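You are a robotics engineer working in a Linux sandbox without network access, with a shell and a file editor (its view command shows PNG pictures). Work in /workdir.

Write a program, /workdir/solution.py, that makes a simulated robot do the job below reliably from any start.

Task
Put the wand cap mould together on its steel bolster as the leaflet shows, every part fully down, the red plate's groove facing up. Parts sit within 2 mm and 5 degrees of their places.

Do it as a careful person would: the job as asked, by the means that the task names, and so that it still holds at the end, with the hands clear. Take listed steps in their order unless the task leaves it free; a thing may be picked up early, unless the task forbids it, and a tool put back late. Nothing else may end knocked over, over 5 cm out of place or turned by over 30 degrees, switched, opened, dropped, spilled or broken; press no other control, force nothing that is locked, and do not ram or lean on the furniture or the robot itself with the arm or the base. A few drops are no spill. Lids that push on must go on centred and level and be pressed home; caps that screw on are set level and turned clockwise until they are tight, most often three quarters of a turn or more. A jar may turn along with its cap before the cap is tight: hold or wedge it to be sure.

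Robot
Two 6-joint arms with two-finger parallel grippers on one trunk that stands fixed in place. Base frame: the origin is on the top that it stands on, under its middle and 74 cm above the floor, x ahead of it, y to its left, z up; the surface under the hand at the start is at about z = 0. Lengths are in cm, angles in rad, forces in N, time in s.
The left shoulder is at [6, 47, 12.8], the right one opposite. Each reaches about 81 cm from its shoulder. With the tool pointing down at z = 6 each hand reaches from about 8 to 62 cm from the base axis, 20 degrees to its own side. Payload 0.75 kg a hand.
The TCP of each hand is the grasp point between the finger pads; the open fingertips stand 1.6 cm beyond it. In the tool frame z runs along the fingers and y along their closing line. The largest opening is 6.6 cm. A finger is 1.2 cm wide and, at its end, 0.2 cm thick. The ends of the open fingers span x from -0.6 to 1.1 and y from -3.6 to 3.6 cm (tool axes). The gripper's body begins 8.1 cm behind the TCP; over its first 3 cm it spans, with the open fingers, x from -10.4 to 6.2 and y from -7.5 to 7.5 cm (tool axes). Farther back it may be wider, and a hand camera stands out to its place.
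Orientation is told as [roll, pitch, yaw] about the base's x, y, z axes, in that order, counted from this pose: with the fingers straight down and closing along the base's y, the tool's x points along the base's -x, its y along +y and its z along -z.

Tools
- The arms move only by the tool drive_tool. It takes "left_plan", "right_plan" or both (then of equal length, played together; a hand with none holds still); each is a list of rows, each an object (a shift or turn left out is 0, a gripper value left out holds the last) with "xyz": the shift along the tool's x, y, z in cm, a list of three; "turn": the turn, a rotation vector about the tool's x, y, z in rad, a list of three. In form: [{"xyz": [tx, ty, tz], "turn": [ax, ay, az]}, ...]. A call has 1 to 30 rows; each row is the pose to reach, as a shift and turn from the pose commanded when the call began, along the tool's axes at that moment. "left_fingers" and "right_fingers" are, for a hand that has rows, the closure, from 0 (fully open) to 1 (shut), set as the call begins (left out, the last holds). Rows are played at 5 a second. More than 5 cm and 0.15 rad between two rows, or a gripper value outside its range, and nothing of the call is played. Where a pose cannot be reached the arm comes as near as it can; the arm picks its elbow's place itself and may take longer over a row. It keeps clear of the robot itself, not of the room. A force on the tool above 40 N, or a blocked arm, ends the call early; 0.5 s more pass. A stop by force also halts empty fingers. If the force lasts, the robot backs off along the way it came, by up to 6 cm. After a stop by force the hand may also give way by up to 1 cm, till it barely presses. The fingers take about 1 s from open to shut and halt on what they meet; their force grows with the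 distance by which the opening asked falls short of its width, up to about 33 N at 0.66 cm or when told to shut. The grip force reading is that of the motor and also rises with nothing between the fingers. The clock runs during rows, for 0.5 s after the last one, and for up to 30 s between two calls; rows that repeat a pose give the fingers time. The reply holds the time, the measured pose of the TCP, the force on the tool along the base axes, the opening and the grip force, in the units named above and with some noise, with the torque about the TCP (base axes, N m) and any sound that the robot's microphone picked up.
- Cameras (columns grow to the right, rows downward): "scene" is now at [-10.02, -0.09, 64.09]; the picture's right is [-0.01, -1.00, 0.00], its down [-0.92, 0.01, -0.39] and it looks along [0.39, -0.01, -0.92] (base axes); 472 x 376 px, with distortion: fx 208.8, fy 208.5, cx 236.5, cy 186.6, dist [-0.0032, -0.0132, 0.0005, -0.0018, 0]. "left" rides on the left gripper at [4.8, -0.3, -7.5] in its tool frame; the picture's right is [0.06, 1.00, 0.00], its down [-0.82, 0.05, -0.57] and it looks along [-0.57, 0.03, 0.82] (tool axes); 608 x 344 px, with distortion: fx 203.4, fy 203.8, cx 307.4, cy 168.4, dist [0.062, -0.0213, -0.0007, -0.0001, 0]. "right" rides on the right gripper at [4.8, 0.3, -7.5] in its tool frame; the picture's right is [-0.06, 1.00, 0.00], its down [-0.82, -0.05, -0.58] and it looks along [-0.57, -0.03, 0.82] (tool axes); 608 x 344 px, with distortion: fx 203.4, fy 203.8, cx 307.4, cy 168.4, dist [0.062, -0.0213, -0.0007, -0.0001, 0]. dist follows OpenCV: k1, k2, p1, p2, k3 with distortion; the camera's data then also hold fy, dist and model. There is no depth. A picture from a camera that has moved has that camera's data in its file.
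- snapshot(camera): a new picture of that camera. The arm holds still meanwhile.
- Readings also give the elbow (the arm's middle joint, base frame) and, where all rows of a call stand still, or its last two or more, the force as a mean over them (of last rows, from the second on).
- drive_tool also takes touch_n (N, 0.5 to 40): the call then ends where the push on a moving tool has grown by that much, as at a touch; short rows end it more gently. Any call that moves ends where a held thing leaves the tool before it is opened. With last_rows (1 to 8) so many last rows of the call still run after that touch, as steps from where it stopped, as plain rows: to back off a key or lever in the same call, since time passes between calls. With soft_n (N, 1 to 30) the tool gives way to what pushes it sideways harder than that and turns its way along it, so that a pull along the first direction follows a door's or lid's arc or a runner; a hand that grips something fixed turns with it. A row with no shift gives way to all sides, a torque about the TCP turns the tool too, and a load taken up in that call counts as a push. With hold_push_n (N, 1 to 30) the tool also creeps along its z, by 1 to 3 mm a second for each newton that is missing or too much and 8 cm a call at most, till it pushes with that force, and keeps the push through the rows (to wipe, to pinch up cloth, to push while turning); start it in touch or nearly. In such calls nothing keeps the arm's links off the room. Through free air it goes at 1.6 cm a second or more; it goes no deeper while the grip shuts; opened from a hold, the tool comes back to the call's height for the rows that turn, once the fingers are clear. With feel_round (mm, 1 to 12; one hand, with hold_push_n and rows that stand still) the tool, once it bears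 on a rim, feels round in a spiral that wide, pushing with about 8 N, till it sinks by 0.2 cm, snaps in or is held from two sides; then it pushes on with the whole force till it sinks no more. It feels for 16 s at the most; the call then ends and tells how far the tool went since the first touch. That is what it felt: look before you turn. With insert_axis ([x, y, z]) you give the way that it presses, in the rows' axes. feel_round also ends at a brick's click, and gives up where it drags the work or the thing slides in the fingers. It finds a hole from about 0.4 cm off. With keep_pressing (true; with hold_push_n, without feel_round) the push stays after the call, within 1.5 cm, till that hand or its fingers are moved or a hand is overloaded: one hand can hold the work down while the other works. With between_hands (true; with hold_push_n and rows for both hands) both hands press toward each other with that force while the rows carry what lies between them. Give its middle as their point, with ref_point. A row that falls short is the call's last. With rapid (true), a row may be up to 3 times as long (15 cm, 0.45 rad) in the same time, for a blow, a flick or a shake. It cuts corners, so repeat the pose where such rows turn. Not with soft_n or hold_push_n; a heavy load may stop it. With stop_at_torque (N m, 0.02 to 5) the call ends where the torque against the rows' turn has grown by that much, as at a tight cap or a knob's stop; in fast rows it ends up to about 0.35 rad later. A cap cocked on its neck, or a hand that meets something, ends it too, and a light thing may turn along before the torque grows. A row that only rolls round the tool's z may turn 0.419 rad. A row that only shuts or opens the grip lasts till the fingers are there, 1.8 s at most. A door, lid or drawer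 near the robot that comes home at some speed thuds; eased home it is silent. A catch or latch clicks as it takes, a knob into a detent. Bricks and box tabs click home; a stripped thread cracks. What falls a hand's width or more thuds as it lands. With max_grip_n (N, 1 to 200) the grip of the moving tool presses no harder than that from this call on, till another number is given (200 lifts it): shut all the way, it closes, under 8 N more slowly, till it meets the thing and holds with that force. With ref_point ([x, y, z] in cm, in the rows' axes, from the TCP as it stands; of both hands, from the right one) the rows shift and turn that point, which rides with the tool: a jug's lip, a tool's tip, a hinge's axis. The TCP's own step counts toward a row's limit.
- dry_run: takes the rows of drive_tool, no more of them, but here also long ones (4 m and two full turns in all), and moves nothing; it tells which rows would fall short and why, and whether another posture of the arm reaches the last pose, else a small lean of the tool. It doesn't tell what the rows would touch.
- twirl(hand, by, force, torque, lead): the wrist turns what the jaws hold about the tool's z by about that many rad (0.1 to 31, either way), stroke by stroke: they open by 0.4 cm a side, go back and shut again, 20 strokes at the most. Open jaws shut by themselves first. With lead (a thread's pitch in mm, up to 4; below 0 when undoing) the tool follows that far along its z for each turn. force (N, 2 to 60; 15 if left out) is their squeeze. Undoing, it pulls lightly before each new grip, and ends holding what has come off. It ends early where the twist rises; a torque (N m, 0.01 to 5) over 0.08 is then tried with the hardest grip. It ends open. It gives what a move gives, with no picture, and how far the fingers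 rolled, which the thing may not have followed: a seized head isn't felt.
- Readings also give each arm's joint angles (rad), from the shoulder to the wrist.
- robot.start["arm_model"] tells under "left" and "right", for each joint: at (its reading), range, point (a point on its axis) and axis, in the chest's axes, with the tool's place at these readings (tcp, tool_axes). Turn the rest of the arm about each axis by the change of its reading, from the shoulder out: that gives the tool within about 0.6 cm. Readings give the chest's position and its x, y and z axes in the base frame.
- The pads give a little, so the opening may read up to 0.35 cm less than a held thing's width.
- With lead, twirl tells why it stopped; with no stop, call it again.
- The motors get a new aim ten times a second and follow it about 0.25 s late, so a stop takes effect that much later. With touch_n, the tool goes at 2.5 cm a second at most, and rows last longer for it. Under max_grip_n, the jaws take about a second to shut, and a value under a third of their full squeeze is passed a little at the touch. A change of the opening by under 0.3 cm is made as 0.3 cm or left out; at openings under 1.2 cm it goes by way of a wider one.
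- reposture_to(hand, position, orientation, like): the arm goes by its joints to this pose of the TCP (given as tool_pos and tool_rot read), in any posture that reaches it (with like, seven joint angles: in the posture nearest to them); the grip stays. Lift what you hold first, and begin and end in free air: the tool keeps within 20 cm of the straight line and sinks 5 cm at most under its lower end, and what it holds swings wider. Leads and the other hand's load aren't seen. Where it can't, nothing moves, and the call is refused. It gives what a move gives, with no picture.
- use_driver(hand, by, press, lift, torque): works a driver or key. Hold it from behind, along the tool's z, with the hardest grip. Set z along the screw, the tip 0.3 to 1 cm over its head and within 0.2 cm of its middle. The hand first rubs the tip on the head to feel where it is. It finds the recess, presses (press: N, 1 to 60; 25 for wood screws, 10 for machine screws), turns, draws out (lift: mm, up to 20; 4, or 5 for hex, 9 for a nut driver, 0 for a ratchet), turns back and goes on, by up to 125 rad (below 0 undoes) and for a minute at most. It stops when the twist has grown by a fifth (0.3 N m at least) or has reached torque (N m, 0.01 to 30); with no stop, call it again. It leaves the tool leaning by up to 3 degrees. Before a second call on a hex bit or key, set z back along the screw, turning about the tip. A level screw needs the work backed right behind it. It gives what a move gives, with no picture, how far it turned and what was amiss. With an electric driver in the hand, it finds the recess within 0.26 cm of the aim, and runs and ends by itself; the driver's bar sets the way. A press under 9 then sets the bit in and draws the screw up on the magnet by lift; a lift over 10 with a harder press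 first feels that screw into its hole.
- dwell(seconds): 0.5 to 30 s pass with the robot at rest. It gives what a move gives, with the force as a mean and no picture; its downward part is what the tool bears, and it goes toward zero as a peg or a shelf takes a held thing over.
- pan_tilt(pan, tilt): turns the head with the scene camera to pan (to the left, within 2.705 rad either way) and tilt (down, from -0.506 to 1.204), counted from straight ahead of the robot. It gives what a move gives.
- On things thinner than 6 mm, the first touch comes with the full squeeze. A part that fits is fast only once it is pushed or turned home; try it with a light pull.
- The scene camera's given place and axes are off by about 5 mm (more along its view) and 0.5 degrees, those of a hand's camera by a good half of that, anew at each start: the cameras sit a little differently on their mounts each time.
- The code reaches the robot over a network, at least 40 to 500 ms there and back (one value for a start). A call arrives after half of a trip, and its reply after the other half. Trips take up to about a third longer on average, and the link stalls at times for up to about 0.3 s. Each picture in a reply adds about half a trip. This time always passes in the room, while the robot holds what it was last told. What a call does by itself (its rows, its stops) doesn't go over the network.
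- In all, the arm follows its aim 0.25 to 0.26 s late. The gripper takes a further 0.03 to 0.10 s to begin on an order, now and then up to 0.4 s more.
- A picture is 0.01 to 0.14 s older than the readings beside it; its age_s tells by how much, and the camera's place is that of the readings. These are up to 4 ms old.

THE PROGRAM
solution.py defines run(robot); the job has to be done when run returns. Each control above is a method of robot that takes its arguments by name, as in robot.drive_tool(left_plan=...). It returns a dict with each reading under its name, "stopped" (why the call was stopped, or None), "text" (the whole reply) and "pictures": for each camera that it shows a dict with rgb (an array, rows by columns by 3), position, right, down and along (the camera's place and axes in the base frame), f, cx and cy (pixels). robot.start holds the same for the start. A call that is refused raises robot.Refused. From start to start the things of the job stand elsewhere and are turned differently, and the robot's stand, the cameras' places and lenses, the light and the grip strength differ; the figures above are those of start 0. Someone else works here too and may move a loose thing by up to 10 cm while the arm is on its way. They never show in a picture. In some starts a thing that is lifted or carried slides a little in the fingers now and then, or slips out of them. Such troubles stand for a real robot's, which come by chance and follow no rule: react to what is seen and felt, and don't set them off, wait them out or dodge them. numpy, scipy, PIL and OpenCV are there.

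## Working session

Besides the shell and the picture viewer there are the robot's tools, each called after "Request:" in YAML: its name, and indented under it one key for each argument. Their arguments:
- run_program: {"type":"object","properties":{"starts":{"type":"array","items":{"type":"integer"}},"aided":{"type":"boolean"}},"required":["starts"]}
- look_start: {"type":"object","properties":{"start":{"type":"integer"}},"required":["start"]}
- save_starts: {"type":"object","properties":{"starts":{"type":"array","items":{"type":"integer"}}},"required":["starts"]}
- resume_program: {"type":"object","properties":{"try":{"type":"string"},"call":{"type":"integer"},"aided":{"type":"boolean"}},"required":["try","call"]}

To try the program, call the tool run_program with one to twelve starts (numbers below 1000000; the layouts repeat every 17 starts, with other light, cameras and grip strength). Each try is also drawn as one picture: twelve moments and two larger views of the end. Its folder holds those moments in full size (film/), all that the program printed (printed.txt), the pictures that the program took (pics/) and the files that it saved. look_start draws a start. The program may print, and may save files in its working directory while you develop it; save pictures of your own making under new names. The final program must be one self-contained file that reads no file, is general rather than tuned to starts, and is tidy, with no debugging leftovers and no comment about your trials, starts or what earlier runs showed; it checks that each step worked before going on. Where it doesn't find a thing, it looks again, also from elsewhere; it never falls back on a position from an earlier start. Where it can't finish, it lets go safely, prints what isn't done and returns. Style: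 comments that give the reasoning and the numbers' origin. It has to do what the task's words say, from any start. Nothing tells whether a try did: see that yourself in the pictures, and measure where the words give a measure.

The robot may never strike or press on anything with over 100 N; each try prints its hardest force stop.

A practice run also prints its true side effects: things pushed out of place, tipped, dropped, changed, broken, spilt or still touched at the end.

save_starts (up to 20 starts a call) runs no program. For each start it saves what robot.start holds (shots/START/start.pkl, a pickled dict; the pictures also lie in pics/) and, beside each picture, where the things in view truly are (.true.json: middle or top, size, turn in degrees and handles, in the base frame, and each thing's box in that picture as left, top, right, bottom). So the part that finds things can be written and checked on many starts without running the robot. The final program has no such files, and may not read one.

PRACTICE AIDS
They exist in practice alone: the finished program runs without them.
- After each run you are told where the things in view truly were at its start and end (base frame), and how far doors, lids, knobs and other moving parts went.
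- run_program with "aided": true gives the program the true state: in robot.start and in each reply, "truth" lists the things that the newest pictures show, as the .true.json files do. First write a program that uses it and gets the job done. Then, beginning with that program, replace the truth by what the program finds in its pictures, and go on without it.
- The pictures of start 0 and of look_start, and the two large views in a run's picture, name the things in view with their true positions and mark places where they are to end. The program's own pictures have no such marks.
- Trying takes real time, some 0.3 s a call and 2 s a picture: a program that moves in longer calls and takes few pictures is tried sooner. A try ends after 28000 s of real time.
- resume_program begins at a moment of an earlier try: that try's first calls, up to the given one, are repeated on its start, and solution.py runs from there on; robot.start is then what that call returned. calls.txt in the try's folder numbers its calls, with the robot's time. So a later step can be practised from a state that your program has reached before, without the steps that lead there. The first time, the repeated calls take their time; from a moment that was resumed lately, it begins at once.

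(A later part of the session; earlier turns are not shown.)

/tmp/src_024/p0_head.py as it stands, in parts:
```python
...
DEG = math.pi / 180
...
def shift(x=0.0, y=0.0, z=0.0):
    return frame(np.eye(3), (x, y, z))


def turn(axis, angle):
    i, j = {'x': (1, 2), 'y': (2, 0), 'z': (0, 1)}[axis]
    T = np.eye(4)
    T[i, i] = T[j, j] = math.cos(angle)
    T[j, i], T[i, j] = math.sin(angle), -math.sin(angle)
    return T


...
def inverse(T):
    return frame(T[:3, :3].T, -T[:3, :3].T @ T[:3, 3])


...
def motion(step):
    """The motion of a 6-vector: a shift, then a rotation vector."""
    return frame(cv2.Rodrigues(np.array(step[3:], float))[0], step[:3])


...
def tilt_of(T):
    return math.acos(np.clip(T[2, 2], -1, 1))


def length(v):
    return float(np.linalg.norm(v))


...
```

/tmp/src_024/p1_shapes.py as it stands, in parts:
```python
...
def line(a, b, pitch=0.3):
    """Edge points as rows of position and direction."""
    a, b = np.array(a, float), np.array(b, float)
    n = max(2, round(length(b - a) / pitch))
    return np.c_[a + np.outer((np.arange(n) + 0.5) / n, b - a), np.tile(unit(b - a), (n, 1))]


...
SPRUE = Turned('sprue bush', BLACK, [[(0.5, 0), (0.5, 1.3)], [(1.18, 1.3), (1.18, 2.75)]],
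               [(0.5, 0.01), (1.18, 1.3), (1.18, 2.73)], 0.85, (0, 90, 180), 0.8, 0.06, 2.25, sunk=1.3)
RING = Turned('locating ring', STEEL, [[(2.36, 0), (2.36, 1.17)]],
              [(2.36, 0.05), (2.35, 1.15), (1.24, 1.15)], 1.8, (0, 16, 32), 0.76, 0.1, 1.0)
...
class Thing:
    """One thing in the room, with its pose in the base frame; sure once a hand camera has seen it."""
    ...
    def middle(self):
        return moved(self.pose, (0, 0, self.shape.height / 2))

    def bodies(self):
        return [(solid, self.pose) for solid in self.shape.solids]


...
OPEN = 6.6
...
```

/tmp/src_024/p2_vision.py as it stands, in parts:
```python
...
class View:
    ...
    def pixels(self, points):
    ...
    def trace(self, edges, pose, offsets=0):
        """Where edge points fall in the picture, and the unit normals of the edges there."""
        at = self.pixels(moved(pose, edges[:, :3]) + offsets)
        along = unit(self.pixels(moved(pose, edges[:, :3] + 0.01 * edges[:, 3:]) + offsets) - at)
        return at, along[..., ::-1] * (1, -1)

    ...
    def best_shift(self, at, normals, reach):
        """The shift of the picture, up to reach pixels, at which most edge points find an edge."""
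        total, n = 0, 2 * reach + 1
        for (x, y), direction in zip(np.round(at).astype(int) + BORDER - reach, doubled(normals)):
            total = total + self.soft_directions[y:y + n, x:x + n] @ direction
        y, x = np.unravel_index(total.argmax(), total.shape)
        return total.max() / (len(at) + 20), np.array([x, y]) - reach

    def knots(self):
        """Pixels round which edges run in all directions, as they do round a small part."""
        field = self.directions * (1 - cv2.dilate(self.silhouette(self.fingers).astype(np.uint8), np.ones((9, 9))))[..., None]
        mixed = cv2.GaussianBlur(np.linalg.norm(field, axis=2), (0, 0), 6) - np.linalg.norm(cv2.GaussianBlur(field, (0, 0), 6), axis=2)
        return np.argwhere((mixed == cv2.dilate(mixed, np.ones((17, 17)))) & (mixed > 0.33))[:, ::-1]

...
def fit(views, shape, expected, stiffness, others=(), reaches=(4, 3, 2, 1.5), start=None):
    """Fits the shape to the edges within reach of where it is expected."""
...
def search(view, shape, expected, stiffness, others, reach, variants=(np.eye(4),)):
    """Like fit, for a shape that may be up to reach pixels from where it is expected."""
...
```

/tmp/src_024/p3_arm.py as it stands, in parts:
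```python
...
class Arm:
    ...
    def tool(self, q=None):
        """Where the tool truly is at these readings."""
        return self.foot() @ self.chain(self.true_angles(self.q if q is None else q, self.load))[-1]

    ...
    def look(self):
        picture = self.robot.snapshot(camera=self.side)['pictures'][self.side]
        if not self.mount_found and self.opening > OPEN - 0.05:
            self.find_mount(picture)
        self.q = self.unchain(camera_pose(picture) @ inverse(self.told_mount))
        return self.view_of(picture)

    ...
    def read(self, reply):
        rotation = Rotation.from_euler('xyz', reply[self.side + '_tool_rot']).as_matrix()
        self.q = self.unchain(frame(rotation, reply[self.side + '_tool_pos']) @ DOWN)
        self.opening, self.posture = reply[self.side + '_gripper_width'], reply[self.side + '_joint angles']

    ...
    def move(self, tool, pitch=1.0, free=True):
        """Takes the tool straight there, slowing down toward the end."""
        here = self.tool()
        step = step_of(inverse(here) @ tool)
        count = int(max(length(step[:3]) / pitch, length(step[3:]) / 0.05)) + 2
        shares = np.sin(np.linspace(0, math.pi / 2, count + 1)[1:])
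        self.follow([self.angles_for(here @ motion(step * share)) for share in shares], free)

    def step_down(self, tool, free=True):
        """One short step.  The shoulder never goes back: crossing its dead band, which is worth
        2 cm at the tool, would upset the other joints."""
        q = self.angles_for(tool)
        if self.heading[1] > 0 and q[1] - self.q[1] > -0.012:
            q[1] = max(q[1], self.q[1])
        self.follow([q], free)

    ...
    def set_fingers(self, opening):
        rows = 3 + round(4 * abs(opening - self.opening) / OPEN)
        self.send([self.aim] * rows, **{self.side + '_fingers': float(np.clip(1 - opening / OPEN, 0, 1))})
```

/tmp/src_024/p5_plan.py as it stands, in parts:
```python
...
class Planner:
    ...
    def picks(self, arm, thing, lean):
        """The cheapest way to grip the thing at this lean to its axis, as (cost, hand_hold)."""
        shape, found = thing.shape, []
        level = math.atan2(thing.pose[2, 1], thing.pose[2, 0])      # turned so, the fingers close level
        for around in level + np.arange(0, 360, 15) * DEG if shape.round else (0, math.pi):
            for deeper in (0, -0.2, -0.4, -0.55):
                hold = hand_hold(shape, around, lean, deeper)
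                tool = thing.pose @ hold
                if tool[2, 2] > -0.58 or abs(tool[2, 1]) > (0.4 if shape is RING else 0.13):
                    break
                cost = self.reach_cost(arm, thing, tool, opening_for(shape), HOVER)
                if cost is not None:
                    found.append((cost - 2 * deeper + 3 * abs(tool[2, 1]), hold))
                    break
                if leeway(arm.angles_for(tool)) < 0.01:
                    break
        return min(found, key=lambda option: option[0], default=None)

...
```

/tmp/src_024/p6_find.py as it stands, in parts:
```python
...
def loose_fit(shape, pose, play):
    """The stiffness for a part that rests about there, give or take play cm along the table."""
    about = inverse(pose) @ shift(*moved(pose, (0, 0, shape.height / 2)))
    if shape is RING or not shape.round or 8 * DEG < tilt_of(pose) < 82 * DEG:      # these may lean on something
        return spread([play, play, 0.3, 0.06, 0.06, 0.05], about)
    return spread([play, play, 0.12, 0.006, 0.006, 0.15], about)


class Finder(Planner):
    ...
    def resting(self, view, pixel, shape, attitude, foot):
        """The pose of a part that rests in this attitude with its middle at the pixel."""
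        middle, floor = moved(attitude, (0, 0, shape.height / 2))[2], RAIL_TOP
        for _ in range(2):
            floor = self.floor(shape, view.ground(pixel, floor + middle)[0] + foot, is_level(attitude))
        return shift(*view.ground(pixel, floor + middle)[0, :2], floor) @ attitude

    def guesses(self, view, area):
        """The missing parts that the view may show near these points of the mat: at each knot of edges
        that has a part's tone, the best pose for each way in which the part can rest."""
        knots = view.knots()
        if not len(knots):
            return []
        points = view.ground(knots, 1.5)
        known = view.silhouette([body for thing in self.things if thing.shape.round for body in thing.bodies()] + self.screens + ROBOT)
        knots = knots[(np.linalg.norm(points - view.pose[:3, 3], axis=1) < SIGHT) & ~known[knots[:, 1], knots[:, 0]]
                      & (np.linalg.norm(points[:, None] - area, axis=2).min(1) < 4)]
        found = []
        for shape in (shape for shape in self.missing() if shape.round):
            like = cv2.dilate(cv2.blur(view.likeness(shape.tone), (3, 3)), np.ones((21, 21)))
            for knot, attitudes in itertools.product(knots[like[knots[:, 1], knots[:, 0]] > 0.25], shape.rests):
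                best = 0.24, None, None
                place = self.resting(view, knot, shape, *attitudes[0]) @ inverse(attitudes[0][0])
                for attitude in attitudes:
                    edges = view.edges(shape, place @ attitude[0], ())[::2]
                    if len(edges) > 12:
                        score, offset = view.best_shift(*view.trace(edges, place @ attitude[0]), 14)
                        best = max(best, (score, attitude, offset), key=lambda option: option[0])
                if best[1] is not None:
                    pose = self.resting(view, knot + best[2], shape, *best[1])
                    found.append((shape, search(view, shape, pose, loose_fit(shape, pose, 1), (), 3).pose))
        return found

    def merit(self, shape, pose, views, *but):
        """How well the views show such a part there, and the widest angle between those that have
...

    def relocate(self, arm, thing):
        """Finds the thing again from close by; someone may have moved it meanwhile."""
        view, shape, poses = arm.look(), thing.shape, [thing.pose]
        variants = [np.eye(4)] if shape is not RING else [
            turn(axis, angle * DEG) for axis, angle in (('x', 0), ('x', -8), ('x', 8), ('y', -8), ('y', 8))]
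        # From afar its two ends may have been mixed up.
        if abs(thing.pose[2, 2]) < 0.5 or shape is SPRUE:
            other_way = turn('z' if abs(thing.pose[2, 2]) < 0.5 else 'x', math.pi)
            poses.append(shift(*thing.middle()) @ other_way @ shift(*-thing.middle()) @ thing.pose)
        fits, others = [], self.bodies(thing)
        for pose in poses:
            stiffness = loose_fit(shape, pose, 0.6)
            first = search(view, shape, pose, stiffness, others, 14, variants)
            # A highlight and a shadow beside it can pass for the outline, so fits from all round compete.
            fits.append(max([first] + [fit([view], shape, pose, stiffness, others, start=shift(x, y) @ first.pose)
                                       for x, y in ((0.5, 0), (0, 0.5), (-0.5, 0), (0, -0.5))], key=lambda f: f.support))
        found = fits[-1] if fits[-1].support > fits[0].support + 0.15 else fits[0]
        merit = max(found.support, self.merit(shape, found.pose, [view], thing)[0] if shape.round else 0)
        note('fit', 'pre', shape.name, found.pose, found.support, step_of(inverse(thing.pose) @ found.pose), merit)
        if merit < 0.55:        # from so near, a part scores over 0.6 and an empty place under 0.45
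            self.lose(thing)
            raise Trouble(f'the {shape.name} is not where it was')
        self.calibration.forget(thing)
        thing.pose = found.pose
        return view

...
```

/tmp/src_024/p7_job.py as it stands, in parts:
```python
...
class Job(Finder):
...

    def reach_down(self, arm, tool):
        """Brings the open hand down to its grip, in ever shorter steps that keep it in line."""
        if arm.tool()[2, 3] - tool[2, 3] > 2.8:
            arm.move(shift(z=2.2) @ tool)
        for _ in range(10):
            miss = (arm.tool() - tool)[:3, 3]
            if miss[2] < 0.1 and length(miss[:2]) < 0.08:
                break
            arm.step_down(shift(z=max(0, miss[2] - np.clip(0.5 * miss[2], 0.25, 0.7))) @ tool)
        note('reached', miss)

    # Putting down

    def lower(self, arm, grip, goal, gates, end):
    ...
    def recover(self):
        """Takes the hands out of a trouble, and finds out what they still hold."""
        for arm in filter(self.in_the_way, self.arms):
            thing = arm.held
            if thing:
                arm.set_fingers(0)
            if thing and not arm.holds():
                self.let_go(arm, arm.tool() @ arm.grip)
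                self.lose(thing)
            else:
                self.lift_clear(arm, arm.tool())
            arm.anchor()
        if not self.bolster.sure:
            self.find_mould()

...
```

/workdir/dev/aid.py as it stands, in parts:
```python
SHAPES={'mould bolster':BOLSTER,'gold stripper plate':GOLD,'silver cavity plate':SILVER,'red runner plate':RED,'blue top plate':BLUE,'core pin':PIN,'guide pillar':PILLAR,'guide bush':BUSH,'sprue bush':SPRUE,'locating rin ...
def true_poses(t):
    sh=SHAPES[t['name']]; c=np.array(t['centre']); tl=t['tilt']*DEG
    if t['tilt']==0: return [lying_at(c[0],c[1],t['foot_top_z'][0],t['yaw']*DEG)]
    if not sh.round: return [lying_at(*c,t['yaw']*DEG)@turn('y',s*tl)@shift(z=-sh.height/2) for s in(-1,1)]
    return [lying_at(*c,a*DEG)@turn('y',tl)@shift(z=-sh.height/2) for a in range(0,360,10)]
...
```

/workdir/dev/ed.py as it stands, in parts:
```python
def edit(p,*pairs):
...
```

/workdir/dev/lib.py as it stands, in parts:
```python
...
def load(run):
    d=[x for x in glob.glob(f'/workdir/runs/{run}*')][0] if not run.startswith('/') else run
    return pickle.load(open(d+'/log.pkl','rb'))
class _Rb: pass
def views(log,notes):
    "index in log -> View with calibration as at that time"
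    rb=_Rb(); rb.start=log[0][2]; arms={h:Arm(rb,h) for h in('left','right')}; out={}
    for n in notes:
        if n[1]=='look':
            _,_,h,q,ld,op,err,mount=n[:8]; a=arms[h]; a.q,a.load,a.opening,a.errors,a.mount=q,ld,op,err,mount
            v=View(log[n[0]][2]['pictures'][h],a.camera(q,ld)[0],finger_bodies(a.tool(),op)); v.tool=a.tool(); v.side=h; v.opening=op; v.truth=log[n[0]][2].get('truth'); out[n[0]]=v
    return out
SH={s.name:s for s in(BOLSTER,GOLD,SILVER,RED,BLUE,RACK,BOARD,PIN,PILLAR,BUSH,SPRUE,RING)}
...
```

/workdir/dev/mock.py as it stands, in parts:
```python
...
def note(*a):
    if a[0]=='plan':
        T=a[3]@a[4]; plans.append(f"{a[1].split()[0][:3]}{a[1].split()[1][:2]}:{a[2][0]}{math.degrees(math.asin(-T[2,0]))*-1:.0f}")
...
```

View /workdir/view/a.png

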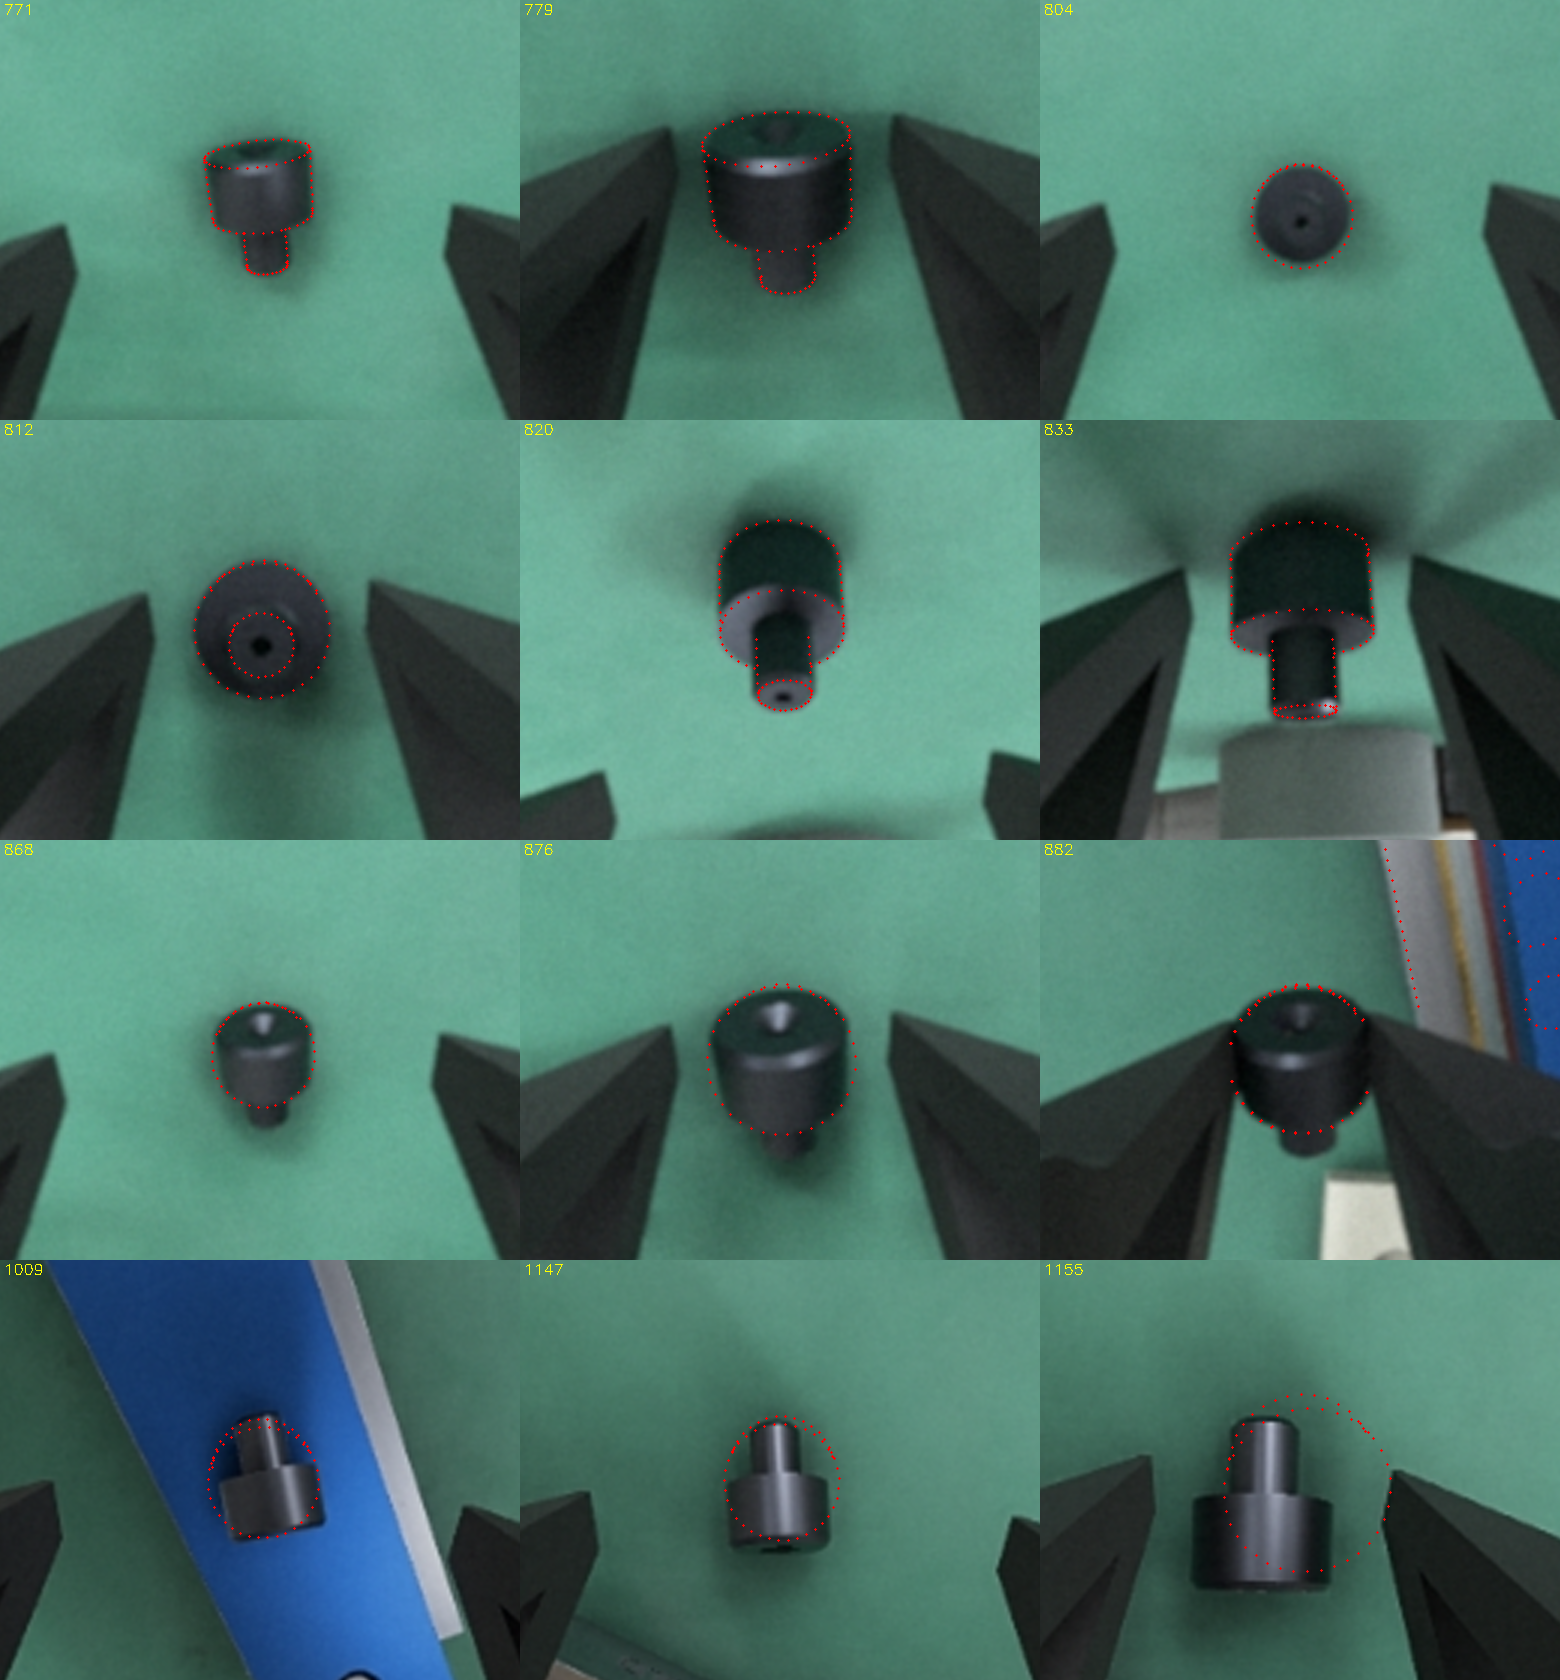

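```bash
cd /workdir && cat src/p3_arm.py | sed -n '1,274p'; cat > /tmp/f.py <<'EOF'
exec(open('/workdir/dev/lib.py').read())
log,notes=load('024_start74')
for i in range(820,838):
    k,a,r=log[i]; print(i,k,r.get('right_tool_pos'),r.get('right_tool_rot'),r.get('right_ft_force'),r.get('right_gripper_width'),r.get('right_grasp_force'),r.get('stopped'),r.get('right_elbow'))
EOF
OMP_NUM_THREADS=1 python /tmp/f.py
```

```text
# ----------------------------------------------------------------------------------------------
# The arms
# ----------------------------------------------------------------------------------------------

# Links and joint ranges as in robot.start["arm_model"]: waist, shoulder, elbow, forearm roll,
# wrist pitch, tool roll.  The upper arm is bent by BEND at the elbow.  The ranges leave room
# for the joints' lag and keep away from the stretched elbow and wrist; past a waist angle of
# 1.35, dry_run reports that the arm would meet the robot's body.
UPPER_ARM, FOREARM, HAND, BEND = 30.594, 30.0, 20.0, 0.1974
LOWEST = np.array([-1.3, -1.6, 0.45, -2.4, 0.2, -3.0])
HIGHEST = np.array([1.335, 1.18, 2.95, 2.4, 2.15, 3.0])
DOWN = frame(np.diag([-1.0, 1.0, -1.0]))        # the tool's axes at roll = pitch = yaw = 0

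# The joints are springs with friction.  Measured from commands against readings: stiffness in
# N m / rad, half the dead band in rad, and how far the arm's own weight pulls each joint, in rad
# for each kg m that it bears.
STIFFNESS = np.array([100, 115, 200, 33, 67, 60])
DEAD_BAND = np.array([0.003, 0.010, 0.007, 0.003, 0.004, 0.004])
DEAD_BAND_GROWTH = np.array([0, 0.013, 0.002, 0, 0, 0])
DROOP = np.array([0, 0.032, 0, 0.05, 0.05, 0])
# How far each kind of error may be expected to go: the joints' zeros (rad), the give of shoulder,
# elbow and wrist that the motors do not see (rad / kg m), the arm's foot, and the camera's mount.
ERROR_SIZES = np.array([0.04] * 6 + [0.03, 0.06, 0.2] + [0.3] * 3 + [0.01] * 3 + [0.03] * 3 + [0.004] * 3)


def tool_at(x, y, z, yaw=0.0, lean=0.0):
    """A tool pose; a positive lean puts the wrist toward the hand camera's side."""
    return lying_at(x, y, z, yaw) @ turn('y', -lean) @ DOWN


def leeway(q):
    """How far the joints are from the nearest end of their ranges."""
    return min((q - LOWEST).min(), (HIGHEST - q).min())


def twists_about(T):
    """The six small motions along and about the axes of T, as rows (velocity at the origin, spin)."""
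    axes = T[:3, :3].T
    return np.block([[axes, np.zeros((3, 3))], [np.cross(T[:3, 3], axes), axes]])


class Arm:
    """One arm: its kinematics, its calibration, and a driver that makes up for the joints' lag."""

    def __init__(self, robot, side):
        self.robot, self.side = robot, side
        self.mirror = -1 if side == 'left' else 1
        self.shoulder = shift(6, -47 * self.mirror, 12.8)
        self.errors = np.zeros(len(ERROR_SIZES))
        self.load = 0.0
        self.held, self.grip = None, None       # the thing in the fingers and its pose in the tool frame
        self.jolted = False                     # whether that thing was pressed on a rim
        self.read(robot.start)
        self.picture = picture = robot.start['pictures'][side]
        self.told_mount = inverse(self.chain(self.q)[-1]) @ camera_pose(picture)
        self.mount = self.told_mount
        self.find_mount(picture)
        # For each joint: the estimated offset of its command and its dead band, and their covariance.
        self.slack = np.c_[np.zeros(6), DEAD_BAND]
        self.doubt = np.array([np.diag([0.005, 0.002]) ** 2] * 6)
        self.heading = np.zeros(6)
        self.aim = self.q + 0.6 * self.lag(self.q, self.heading)       # friction holds part of the droop

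    def find_mount(self, picture):
        """The camera sits some millimetres off its nominal place; the open fingers show by how much."""
        found = search(View(picture, self.told_mount), FingerEdges(), np.eye(4), spread([0.3] * 3 + [0.003] * 3, self.told_mount),
                       (), 22, [shift(z=z) for z in (-0.5, 0, 0.5)])
        self.mount_found = found.support > 0.85
        if self.mount_found:
            self.mount = inverse(found.pose) @ self.told_mount

    # Kinematics

    def chain(self, q):
        """The frames of the six joints and of the tool, for ideal links."""
        waist = self.shoulder @ turn('z', self.mirror * q[0])
        upper = waist @ turn('y', q[1] + BEND)
        elbow = upper @ shift(z=UPPER_ARM) @ turn('y', q[2] - BEND)
        forearm = elbow @ shift(z=FOREARM) @ turn('z', self.mirror * q[3])
        wrist = forearm @ turn('y', q[4])
        tool = wrist @ shift(z=HAND) @ turn('z', self.mirror * q[5])
        return waist, upper, elbow, forearm, wrist, tool

    def unchain(self, tool):
        """The joint angles that put the ideal tool there, or as near as the stretched arm gets."""
        x, y, z = tool[:3, 3] - tool[:3, 2] * HAND - self.shoulder[:3, 3]
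        cosine = (x * x + y * y + z * z - UPPER_ARM ** 2 - FOREARM ** 2) / (2 * UPPER_ARM * FOREARM)
        waist, knee = math.atan2(y, x), math.acos(min(1.0, max(-1.0, cosine)))
        upper = math.atan2(math.hypot(x, y), z) - math.atan2(FOREARM * math.sin(knee), UPPER_ARM + FOREARM * math.cos(knee))
        M = (turn('z', waist) @ turn('y', upper + knee))[:3, :3].T @ tool[:3, :3]
        return np.array([self.mirror * waist, upper - BEND, knee + BEND, self.mirror * math.atan2(M[1, 2], M[0, 2]),
                         math.acos(min(1.0, max(-1.0, M[2, 2]))), self.mirror * math.atan2(M[2, 1], -M[2, 0])])

    def moments(self, q, load):
        """The kg m that gravity puts on each joint: of the arm's own weight, and of the load."""
        upper, fore = math.sin(q[1] + BEND), math.sin(q[1] + q[2])
        hand = fore * math.cos(q[4]) + math.cos(q[1] + q[2]) * math.sin(q[4]) * math.cos(q[3])
        roll, pitch = fore * math.sin(q[4]) * -math.sin(q[3]), hand
        own = np.array([0, 0.63 * upper + 0.35 * fore + 0.09 * hand, 0.35 * fore + 0.09 * hand, 0.09 * roll, 0.09 * pitch, 0])
        return own, load * np.array([0, 0.31 * upper + 0.3 * fore + 0.21 * hand, 0.3 * fore + 0.21 * hand, 0.21 * roll, 0.21 * pitch, 0])

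    def true_angles(self, q, load):
        angles = q + self.errors[:6]
        angles[[1, 2, 4]] += self.errors[6:9] * sum(self.moments(q, load))[[1, 2, 4]]
        return angles

    def foot(self):
        return self.shoulder @ motion(self.errors[9:15]) @ inverse(self.shoulder)

    def tool(self, q=None):
        """Where the tool truly is at these readings."""
        return self.foot() @ self.chain(self.true_angles(self.q if q is None else q, self.load))[-1]

    def angles_for(self, tool, load=None):
        """The readings at which the tool truly is there."""
        load = self.load if load is None else load
        q = wanted = self.unchain(inverse(self.foot()) @ tool)
        for _ in range(2):
            q = q + wanted - self.true_angles(q, load)
        return q

    def joint_twists(self, frames):
        spins = np.array([T[:3, k] for T, k in zip(frames, (2, 1, 1, 2, 1, 2))])
        spins[[0, 3, 5]] *= self.mirror
        return np.c_[np.cross([T[:3, 3] for T in frames], spins), spins]

    def firmness(self):
        """The N with which a blocked tool presses for each cm that it is commanded further down:
        about 10 over the mould, but 50 near the shoulder.  The 2.2 is from the force readings."""
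        frames = self.chain(self.q)
        twists = self.joint_twists(frames)
        levers = (twists[:, :3] + np.cross(twists[:, 3:], frames[-1][:3, 3])) / 100
        return 2.2 * np.linalg.inv(levers.T @ (levers / STIFFNESS[:, None]))[2, 2] / 100

    def camera(self, q, load):
        """Where the camera truly is, and the twist that each of the errors gives it."""
        frames = self.foot() @ self.chain(self.true_angles(q, load))
        tips = frames[-1] @ shift(z=TIP)
        joints = self.joint_twists(frames)
        give = joints[[1, 2, 4]] * sum(self.moments(q, load))[[1, 2, 4], None]
        pose = tips @ motion(self.errors[15:]) @ shift(z=-TIP) @ self.mount
        return pose, np.vstack([joints, give, twists_about(self.shoulder), twists_about(tips)])

    def look(self):
        picture = self.robot.snapshot(camera=self.side)['pictures'][self.side]
        if not self.mount_found and self.opening > OPEN - 0.05:
            self.find_mount(picture)
        self.q = self.unchain(camera_pose(picture) @ inverse(self.told_mount))
        return self.view_of(picture)

    def view_of(self, picture):
        note('look', self.side, self.q, self.load, self.opening, self.errors.copy(), self.mount)
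        return View(picture, self.camera(self.q, self.load)[0], finger_bodies(self.tool(), self.opening))

    def preview(self, q):
        """The view that the hand would have at these readings; only its geometry counts."""
        return View(self.picture, self.camera(q, self.load)[0], finger_bodies(self.tool(q), self.opening))

    # Driving

    def read(self, reply):
        rotation = Rotation.from_euler('xyz', reply[self.side + '_tool_rot']).as_matrix()
        self.q = self.unchain(frame(rotation, reply[self.side + '_tool_pos']) @ DOWN)
        self.opening, self.posture = reply[self.side + '_gripper_width'], reply[self.side + '_joint angles']

    def lag(self, q, heading):
        """How far the command has to lead each joint at q to move it along its heading."""
        own, load = self.moments(q, self.load)
        band = self.slack[:, 1] + DEAD_BAND_GROWTH * np.abs(own + load)
        return self.slack[:, 0] + heading * band - DROOP * own - 9.8 * load / STIFFNESS

    def plan_of(self, aims):
        back = inverse(self.chain(self.aim)[-1])
        rows, spin = [], np.zeros(3)
        for aim in aims:
            step = step_of(back @ self.chain(aim)[-1])
            # Past half a turn the rotation vector has to grow on rather than flip.
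            spin = min(step[3:], step[3:] - 2 * math.pi * unit(step[3:]), key=lambda v: length(v - spin))
            rows.append({'xyz': step[:3].tolist(), 'turn': spin.tolist()})
        return {self.side + '_plan': rows}

    def can_follow(self, path):
        """Asks the robot whether the path keeps clear of its own body and its other arm."""
        path = [path[k] for k in np.unique(np.linspace(0, len(path) - 1, 24).round().astype(int))]
        reply = self.robot.dry_run(**self.plan_of([q + self.lag(q, 0) for q in path]))
        return not any('fall short' in key for key in reply)

    def send(self, aims, **options):
        """Plays the commanded joint angles as rows, in steps of under 5 cm and 0.15 rad."""
        rows, last = [], self.aim
        for aim in aims:
            step = step_of(inverse(self.chain(last)[-1]) @ self.chain(aim)[-1])
            count = int(max(length(step[:3]) / 4.5, length(step[3:]) / 0.13)) + 1
            rows += list(np.linspace(last, aim, count + 1)[1:])
            last = aim
        for k in range(0, len(rows), 22):       # 22 rows turn by less than half a turn
            reply = self.robot.drive_tool(**self.plan_of(rows[k:k + 22]), **options)
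            self.read(reply)
            self.aim = rows[k:k + 22][-1]
            short = [str(reply[key]) for key in reply if 'out of reach' in key]
            if reply['stopped'] or short:
                # The robot has dropped the rest of the rows and commands about where it stands.
                self.aim, self.heading = self.q.copy(), np.zeros(6)
                self.doubt[:, 0, 0] += 0.005 ** 2
                raise Trouble(f"the {self.side} arm was stopped: {reply['stopped'] or short[0]}")

    def anchor(self):
        """Rows count from the last command, which no reading tells.  Only reposture_to takes an
        absolute pose, so it is used, in free air and on the spot, to make that command known."""
        self.heading, self.slack[:, 0] = np.zeros(6), 0
        self.aim = self.q + self.lag(self.q, self.heading)
        pose = self.chain(self.aim)[-1] @ DOWN
        self.read(self.robot.reposture_to(hand=self.side, position=pose[:3, 3].tolist(), like=list(self.posture),
                                          orientation=Rotation.from_matrix(pose[:3, :3]).as_euler('xyz').tolist()))
        self.doubt = np.array([np.diag([0.003, 0.002]) ** 2] * 6)

    def follow(self, path, free=True):
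        """Takes the joints along a path of readings.  A joint that need not move keeps its command,
        so that friction holds it.  In free air, what a joint misses corrects the model of its lag."""
        start, at, aims = self.q, self.q, []
        used = np.zeros(6, bool)
        for goal in path:
            moves = np.abs(goal - at) > 0.0007
            heading = np.where(moves, np.sign(goal - at), self.heading)
            if not aims and (heading != self.heading).any():
                aims.append(np.where(moves, at + self.lag(at, 0.8 * heading), self.aim))    # takes up the slack
            self.heading, at, used = heading, np.where(moves, goal, at), used | moves
            aims.append(np.where(used, at + self.lag(at, heading), self.aim))
        self.send(aims + aims[-1:])
        note('follow', self.side, start, at, self.q, self.aim, self.heading, self.slack.copy(), self.load, free)
        travel = np.abs(self.q - start)
        for j in np.flatnonzero(used & free):
            miss = at[j] - self.q[j] + 0.001 * self.heading[j] * (travel[j] < 0.0004)
            self.doubt[j] += np.diag([0.0007 ** 2 + min(0.01 * travel.max(), 0.003) ** 2, 0.0002 ** 2])
            H = np.array([1, self.heading[j]])
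            gain = self.doubt[j] @ H / (H @ self.doubt[j] @ H + min(0.0015 + 0.02 * travel[j], 0.004) ** 2)
            self.slack[j] += gain * np.clip(miss, -0.015, 0.015)
            self.doubt[j] -= np.outer(gain, H @ self.doubt[j])

    def move(self, tool, pitch=1.0, free=True):
        """Takes the tool straight there, slowing down toward the end."""
        here = self.tool()
        step = step_of(inverse(here) @ tool)
        count = int(max(length(step[:3]) / pitch, length(step[3:]) / 0.05)) + 2
        shares = np.sin(np.linspace(0, math.pi / 2, count + 1)[1:])
        self.follow([self.angles_for(here @ motion(step * share)) for share in shares], free)

    def step_down(self, tool, free=True):
        """One short step.  The shoulder never goes back: crossing its dead band, which is worth
        2 cm at the tool, would upset the other joints."""
        q = self.angles_for(tool)
        if self.heading[1] > 0 and q[1] - self.q[1] > -0.012:
            q[1] = max(q[1], self.q[1])
        self.follow([q], free)

    def take(self, thing):
        """Notes the thing as held.  The pads have centred it and turned it parallel to themselves."""
        grip = inverse(self.tool()) @ thing.pose
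        across = unit(np.array([0, 1, 0]) - grip[1, 2] * grip[:3, 2]) if thing.shape.round else grip[:3, 1] * np.sign(grip[1, 1])
        grip = shift(*PINCH) @ motion(np.r_[0, 0, 0, np.cross(across, (0, 1, 0))]) @ shift(*-PINCH) @ grip
        self.held, self.grip, self.jolted = thing, shift(y=-grip[1, 3]) @ grip, False

    def carried(self, q=None):
        return [(solid, self.tool(q) @ self.grip) for solid in self.held.shape.solids] if self.held else []

    def holds(self):
        """The pads give, so the opening reads up to 0.35 cm less than the held thing's width."""
        return self.held is not None and self.opening > self.held.shape.width - 0.45

    def set_fingers(self, opening):
        rows = 3 + round(4 * abs(opening - self.opening) / OPEN)
        self.send([self.aim] * rows, **{self.side + '_fingers': float(np.clip(1 - opening / OPEN, 0, 1))})


820 snapshot None None None None None None None
821 drive_tool [14.07, -13.96, 5.42] [-0.01, -0.649, 2.374] [1.3, 0.7, 2.4] 3.8 0.0 None [10.61, -40.3, 42.32]
822 drive_tool [13.77, -13.64, 3.32] [-0.014, -0.653, 2.379] [2.4, 1.1, 6.0] 3.8 0.0 None [11.43, -38.68, 41.7]
823 drive_tool [13.81, -13.64, 2.51] [-0.009, -0.651, 2.379] [-0.4, -1.3, 4.6] 3.8 0.0 None [11.9, -38.11, 41.51]
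824 drive_tool [14.0, -13.47, 1.9] [-0.021, -0.649, 2.384] [1.6, 2.9, 4.9] 3.8 0.1 None [12.2, -37.7, 41.32]
825 drive_tool [13.92, -13.56, 1.42] [-0.021, -0.649, 2.382] [1.5, 2.3, 6.3] 3.8 0.0 None [12.31, -37.4, 41.09]
826 drive_tool [13.92, -13.57, 1.33] [-0.016, -0.653, 2.379] [1.0, -1.1, 8.2] 3.85 1.0 None [12.4, -37.29, 41.1]
827 drive_tool [13.93, -13.57, 1.32] [-0.018, -0.655, 2.379] [2.8, -3.1, 11.6] 3.85 0.9 None [12.4, -37.29, 41.1]
828 drive_tool [13.92, -13.58, 1.32] [-0.016, -0.655, 2.377] [0.0, -4.6, 12.0] 3.82 0.8 None [12.4, -37.29, 41.1]
829 drive_tool [13.92, -13.58, 1.32] [-0.016, -0.655, 2.377] [0.3, -5.1, 14.8] 3.82 0.7 None [12.4, -37.29, 41.1]
830 drive_tool [13.92, -13.58, 1.31] [-0.016, -0.655, 2.377] [4.4, -6.5, 15.8] 3.82 1.1 None [12.4, -37.29, 41.1]
831 drive_tool [13.92, -13.57, 1.31] [-0.016, -0.655, 2.377] [4.6, -7.0, 20.2] 3.85 1.0 None [12.4, -37.29, 41.1]
832 drive_tool [13.93, -13.56, 1.32] [-0.017, -0.655, 2.377] [9.0, -5.8, 23.4] 3.87 1.3 None [12.4, -37.29, 41.1]
833 snapshot None None None None None None None
834 drive_tool [13.61, -13.8, 1.31] [-0.005, -0.656, 2.382] [-0.9, -2.1, -1.4] 2.26 22.2 stopped in row 1 (right hand): the force on the tool passed its limit at 43 N (the readings are from after the stop); the commanded pose is now the measured one [12.4, -37.29, 41.1]
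835 drive_tool [13.54, -13.56, 5.44] [-0.018, -0.649, 2.398] [0.2, -0.7, -9.8] 2.34 0.9 None [10.51, -40.09, 42.21]
836 drive_tool [13.54, -13.47, 5.69] [-0.024, -0.651, 2.403] [2.6, 2.6, -5.8] 6.58 0.0 None [10.39, -40.2, 42.29]
837 reposture_to [13.56, -13.55, 5.65] [-0.025, -0.648, 2.405] [1.1, 2.4, -1.4] 6.58 0.1 None [10.39, -40.2, 42.29]
```

```bash
cd /workdir && cat > /tmp/e3.py <<'EOF'
exec(open('/workdir/dev/ed.py').read())
edit('/workdir/src/p1_shapes.py',('0.85, (0, 90, 180), 0.8,','0.85, (0, 63, 90, 180), 0.8,'))
edit('/workdir/src/p6_find.py',
(('    def guesses(self, view, area):','        knots = view.knots()'),'''    def rests_at(self, view, pixel, shape):
        """For each way in which a part can rest near the pixel, the pose that matches the picture best."""
        for attitudes in shape.rests:
            best = 0.24, None, None
            place = self.resting(view, pixel, shape, *attitudes[0]) @ inverse(attitudes[0][0])
            for attitude in attitudes:
                edges = view.edges(shape, place @ attitude[0], ())[::2]
                if len(edges) > 12:
                    score, offset = view.best_shift(*view.trace(edges, place @ attitude[0]), 14)
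                    best = max(best, (score, attitude, offset), key=lambda option: option[0])
            if best[1] is not None:
                pose = self.resting(view, pixel + best[2], shape, *best[1])
                yield search(view, shape, pose, loose_fit(shape, pose, 1), (), 3).pose

    def guesses(self, view, area):
        """The missing parts that the view may show near these points of the mat, at knots of edges
        that have their tone."""
'''),
(('            for knot, attitudes in itertools.product(knots[like','        return found\n\n    def merit'),'''            found += [(shape, pose) for knot in knots if like[knot[1], knot[0]] > 0.25 for pose in self.rests_at(view, knot, shape)]
'''),
(('    def relocate(self, arm, thing):',"        note('fit', 'pre'"),'''    def refit(self, view, thing):
        """The thing's pose in a close view.  From afar it may have been seen the wrong way round,
        or it may have toppled since; that is believed if many more edges match."""
        shape, poses, others, fits = thing.shape, [thing.pose], self.bodies(thing), []
        variants = [np.eye(4)] if shape is not RING else [
            turn(axis, angle * DEG) for axis, angle in (('x', 0), ('x', -8), ('x', 8), ('y', -8), ('y', 8))]
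        if shape.round and shape is not RING:
            poses += self.rests_at(view, view.pixels(thing.middle()), shape)
        if abs(thing.pose[2, 2]) < 0.5:
            poses.append(shift(*thing.middle()) @ turn('z', math.pi) @ shift(*-thing.middle()) @ thing.pose)
        for pose in poses:
            stiffness = loose_fit(shape, pose, 0.6)
            first = search(view, shape, pose, stiffness, others, 14, variants)
            # A highlight and a shadow beside it can pass for the outline, so fits from all round compete.
            fits.append(max([first] + [fit([view], shape, pose, stiffness, others, start=shift(x, y) @ first.pose)
                                       for x, y in ((0.5, 0), (0, 0.5), (-0.5, 0), (0, -0.5))], key=lambda f: f.support))
        return max(fits, key=lambda f: f.support + 0.15 * (f is fits[0]))

    def relocate(self, arm, thing):
        """Finds the thing again from close by; someone may have moved it meanwhile."""
        view, shape = arm.look(), thing.shape
        found = self.refit(view, thing)
        merit = max(found.support, self.merit(shape, found.pose, [view], thing)[0] if shape.round else 0)
'''))
edit('/workdir/src/p7_job.py',
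(('    def reach_down(self, arm, tool):',"        note('reached'"),'''    def reach_down(self, arm, tool):
        """Brings the open hand down to its grip, in ever shorter steps that keep it in line.  If it
        does not get on, the fingertips may already be on the mat, so less is asked of it."""
        if arm.tool()[2, 3] - tool[2, 3] > 2.8:
            arm.move(shift(z=2.2) @ tool)
        before, stalls = math.inf, 0
        for _ in range(10):
            miss = (arm.tool() - tool)[:3, 3]
            stalls, before = stalls + (0.1 < miss[2] > before - 0.04), miss[2]
            if miss[2] < 0.1 + 0.08 * stalls and length(miss[:2]) < 0.08 + 0.03 * stalls:
                break
            arm.step_down(shift(z=max(0, miss[2] - np.clip(0.5 * miss[2], 0.25, 0.7))) @ tool)
'''),
('''            if thing:
                arm.set_fingers(0)
''','''            arm.set_fingers(0 if thing else min(OPEN, arm.opening + 0.9))       # nothing is lifted unawares
'''))
edit('/workdir/src/p5_plan.py',
("abs(tool[2, 1]) > (0.4 if shape is RING else 0.13):","abs(tool[2, 1]) > (0.45 if shape.width > 4 else 0.13):"))
EOF
python /tmp/e3.py; cat > dev/an77.py <<'EOF'
# replay of close looks with the present refit
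exec(open('/workdir/dev/an62.py').read().split("if __name__")[0])
bad=0;n_=0;t0=time.time()
for run in sys.argv[1:]:
    log,notes=load(run); V=views(log,notes); last={}
    pre=[n for n in notes if n[1]=='fit' and n[2]=='pre' and SH[n[3]].round]
    rb=_Rb(); rb.start=log[0][2]; F=Finder(rb); k=0
    for n in pre:
        while k<=n[0]:
            for t in log[k][2].get('truth') or ():
                if t['name'] in SHAPES and not SHAPES[t['name']].round: last[t['name']]=t
            k+=1
        v=V[n[0]]; sh=SH[n[3]]; th=Thing(sh,n[4]@inverse(motion(n[6])))
        T=[t for t in v.truth or () if t['name']==sh.name and length(np.array(t['centre'])-th.middle())<2]
        if not T: continue
        t=min(T,key=lambda t:length(np.array(t['centre'])-th.middle())); D=(Thing(sh,n[4]).middle()-t['centre'])*(1,1,0)
        F.things=[Thing(SHAPES[nm],shift(*D)@true_poses(u)[0]) for nm,u in last.items()]+[th]
        f=F.refit(v,th); n_+=1
        e0=abs(tilt_of(n[4])/DEG-t.get('tilt',0)); e1=abs(tilt_of(f.pose)/DEG-t.get('tilt',0))
        if max(e0,e1)>10 or length(f.pose[:3,3]-n[4][:3,3])>0.3: print(run,n[0],sh.name,'true',t.get('tilt',0),'old %.0f %.2f new %.0f %.2f moved %.2f'%(tilt_of(n[4])/DEG,n[5],tilt_of(f.pose)/DEG,f.support,length(Thing(sh,f.pose).middle()-Thing(sh,n[4]).middle())),flush=True)
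print(n_,'looks',time.time()-t0)
EOF
export OMP_NUM_THREADS=1; (python dev/an77.py $(ls runs | grep -E "^02[34]") > /tmp/o1 2>&1 &) ; timeout 560 python dev/an77.py $(ls runs | grep -E "^02[12]") > /tmp/o2 2>&1; cat /tmp/o1 /tmp/o2
```

```text
024_start74 804 sprue bush true 180 old 0 0.70 new 180 0.85 moved 0.12
024_start74 868 sprue bush true 64 old 0 0.66 new 61 0.90 moved 0.87
024_start74 876 sprue bush true 64 old 0 0.45 new 61 0.82 moved 0.75
024_start74 1009 sprue bush true 74 old 0 0.51 new 73 0.87 moved 0.54
024_start74 1017 sprue bush true 74 old 0 0.40 new 69 0.57 moved 0.45
024_start74 1147 sprue bush true 64 old 0 0.36 new 62 0.82 moved 0.86
024_start74 1155 sprue bush true 64 old 0 0.32 new 65 0.74 moved 0.98
024_start74 1183 sprue bush true 64 old 0 0.38 new 62 0.77 moved 0.89
024_start74 1186 sprue bush true 64 old 0 0.41 new 62 0.82 moved 0.77
024_start74 1199 sprue bush true 64 old 0 0.38 new 67 0.70 moved 0.50
024_start74 1239 sprue bush true 64 old 0 0.49 new 63 0.80 moved 0.67
024_start74 1247 sprue bush true 64 old 0 0.33 new 62 0.65 moved 0.73
362 looks 69.58623671531677
021_start51 787 locating ring true 0 old 20 0.45 new 20 0.45 moved 0.00
021_start53 900 guide bush true 31 old 0 0.67 new 0 0.67 moved 0.00
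021_start53 910 guide bush true 21 old 0 0.73 new 0 0.73 moved 0.00
022_start63 869 locating ring true 0 old 0 0.79 new 1 0.64 moved 0.35
458 looks 80.96172595024109
```

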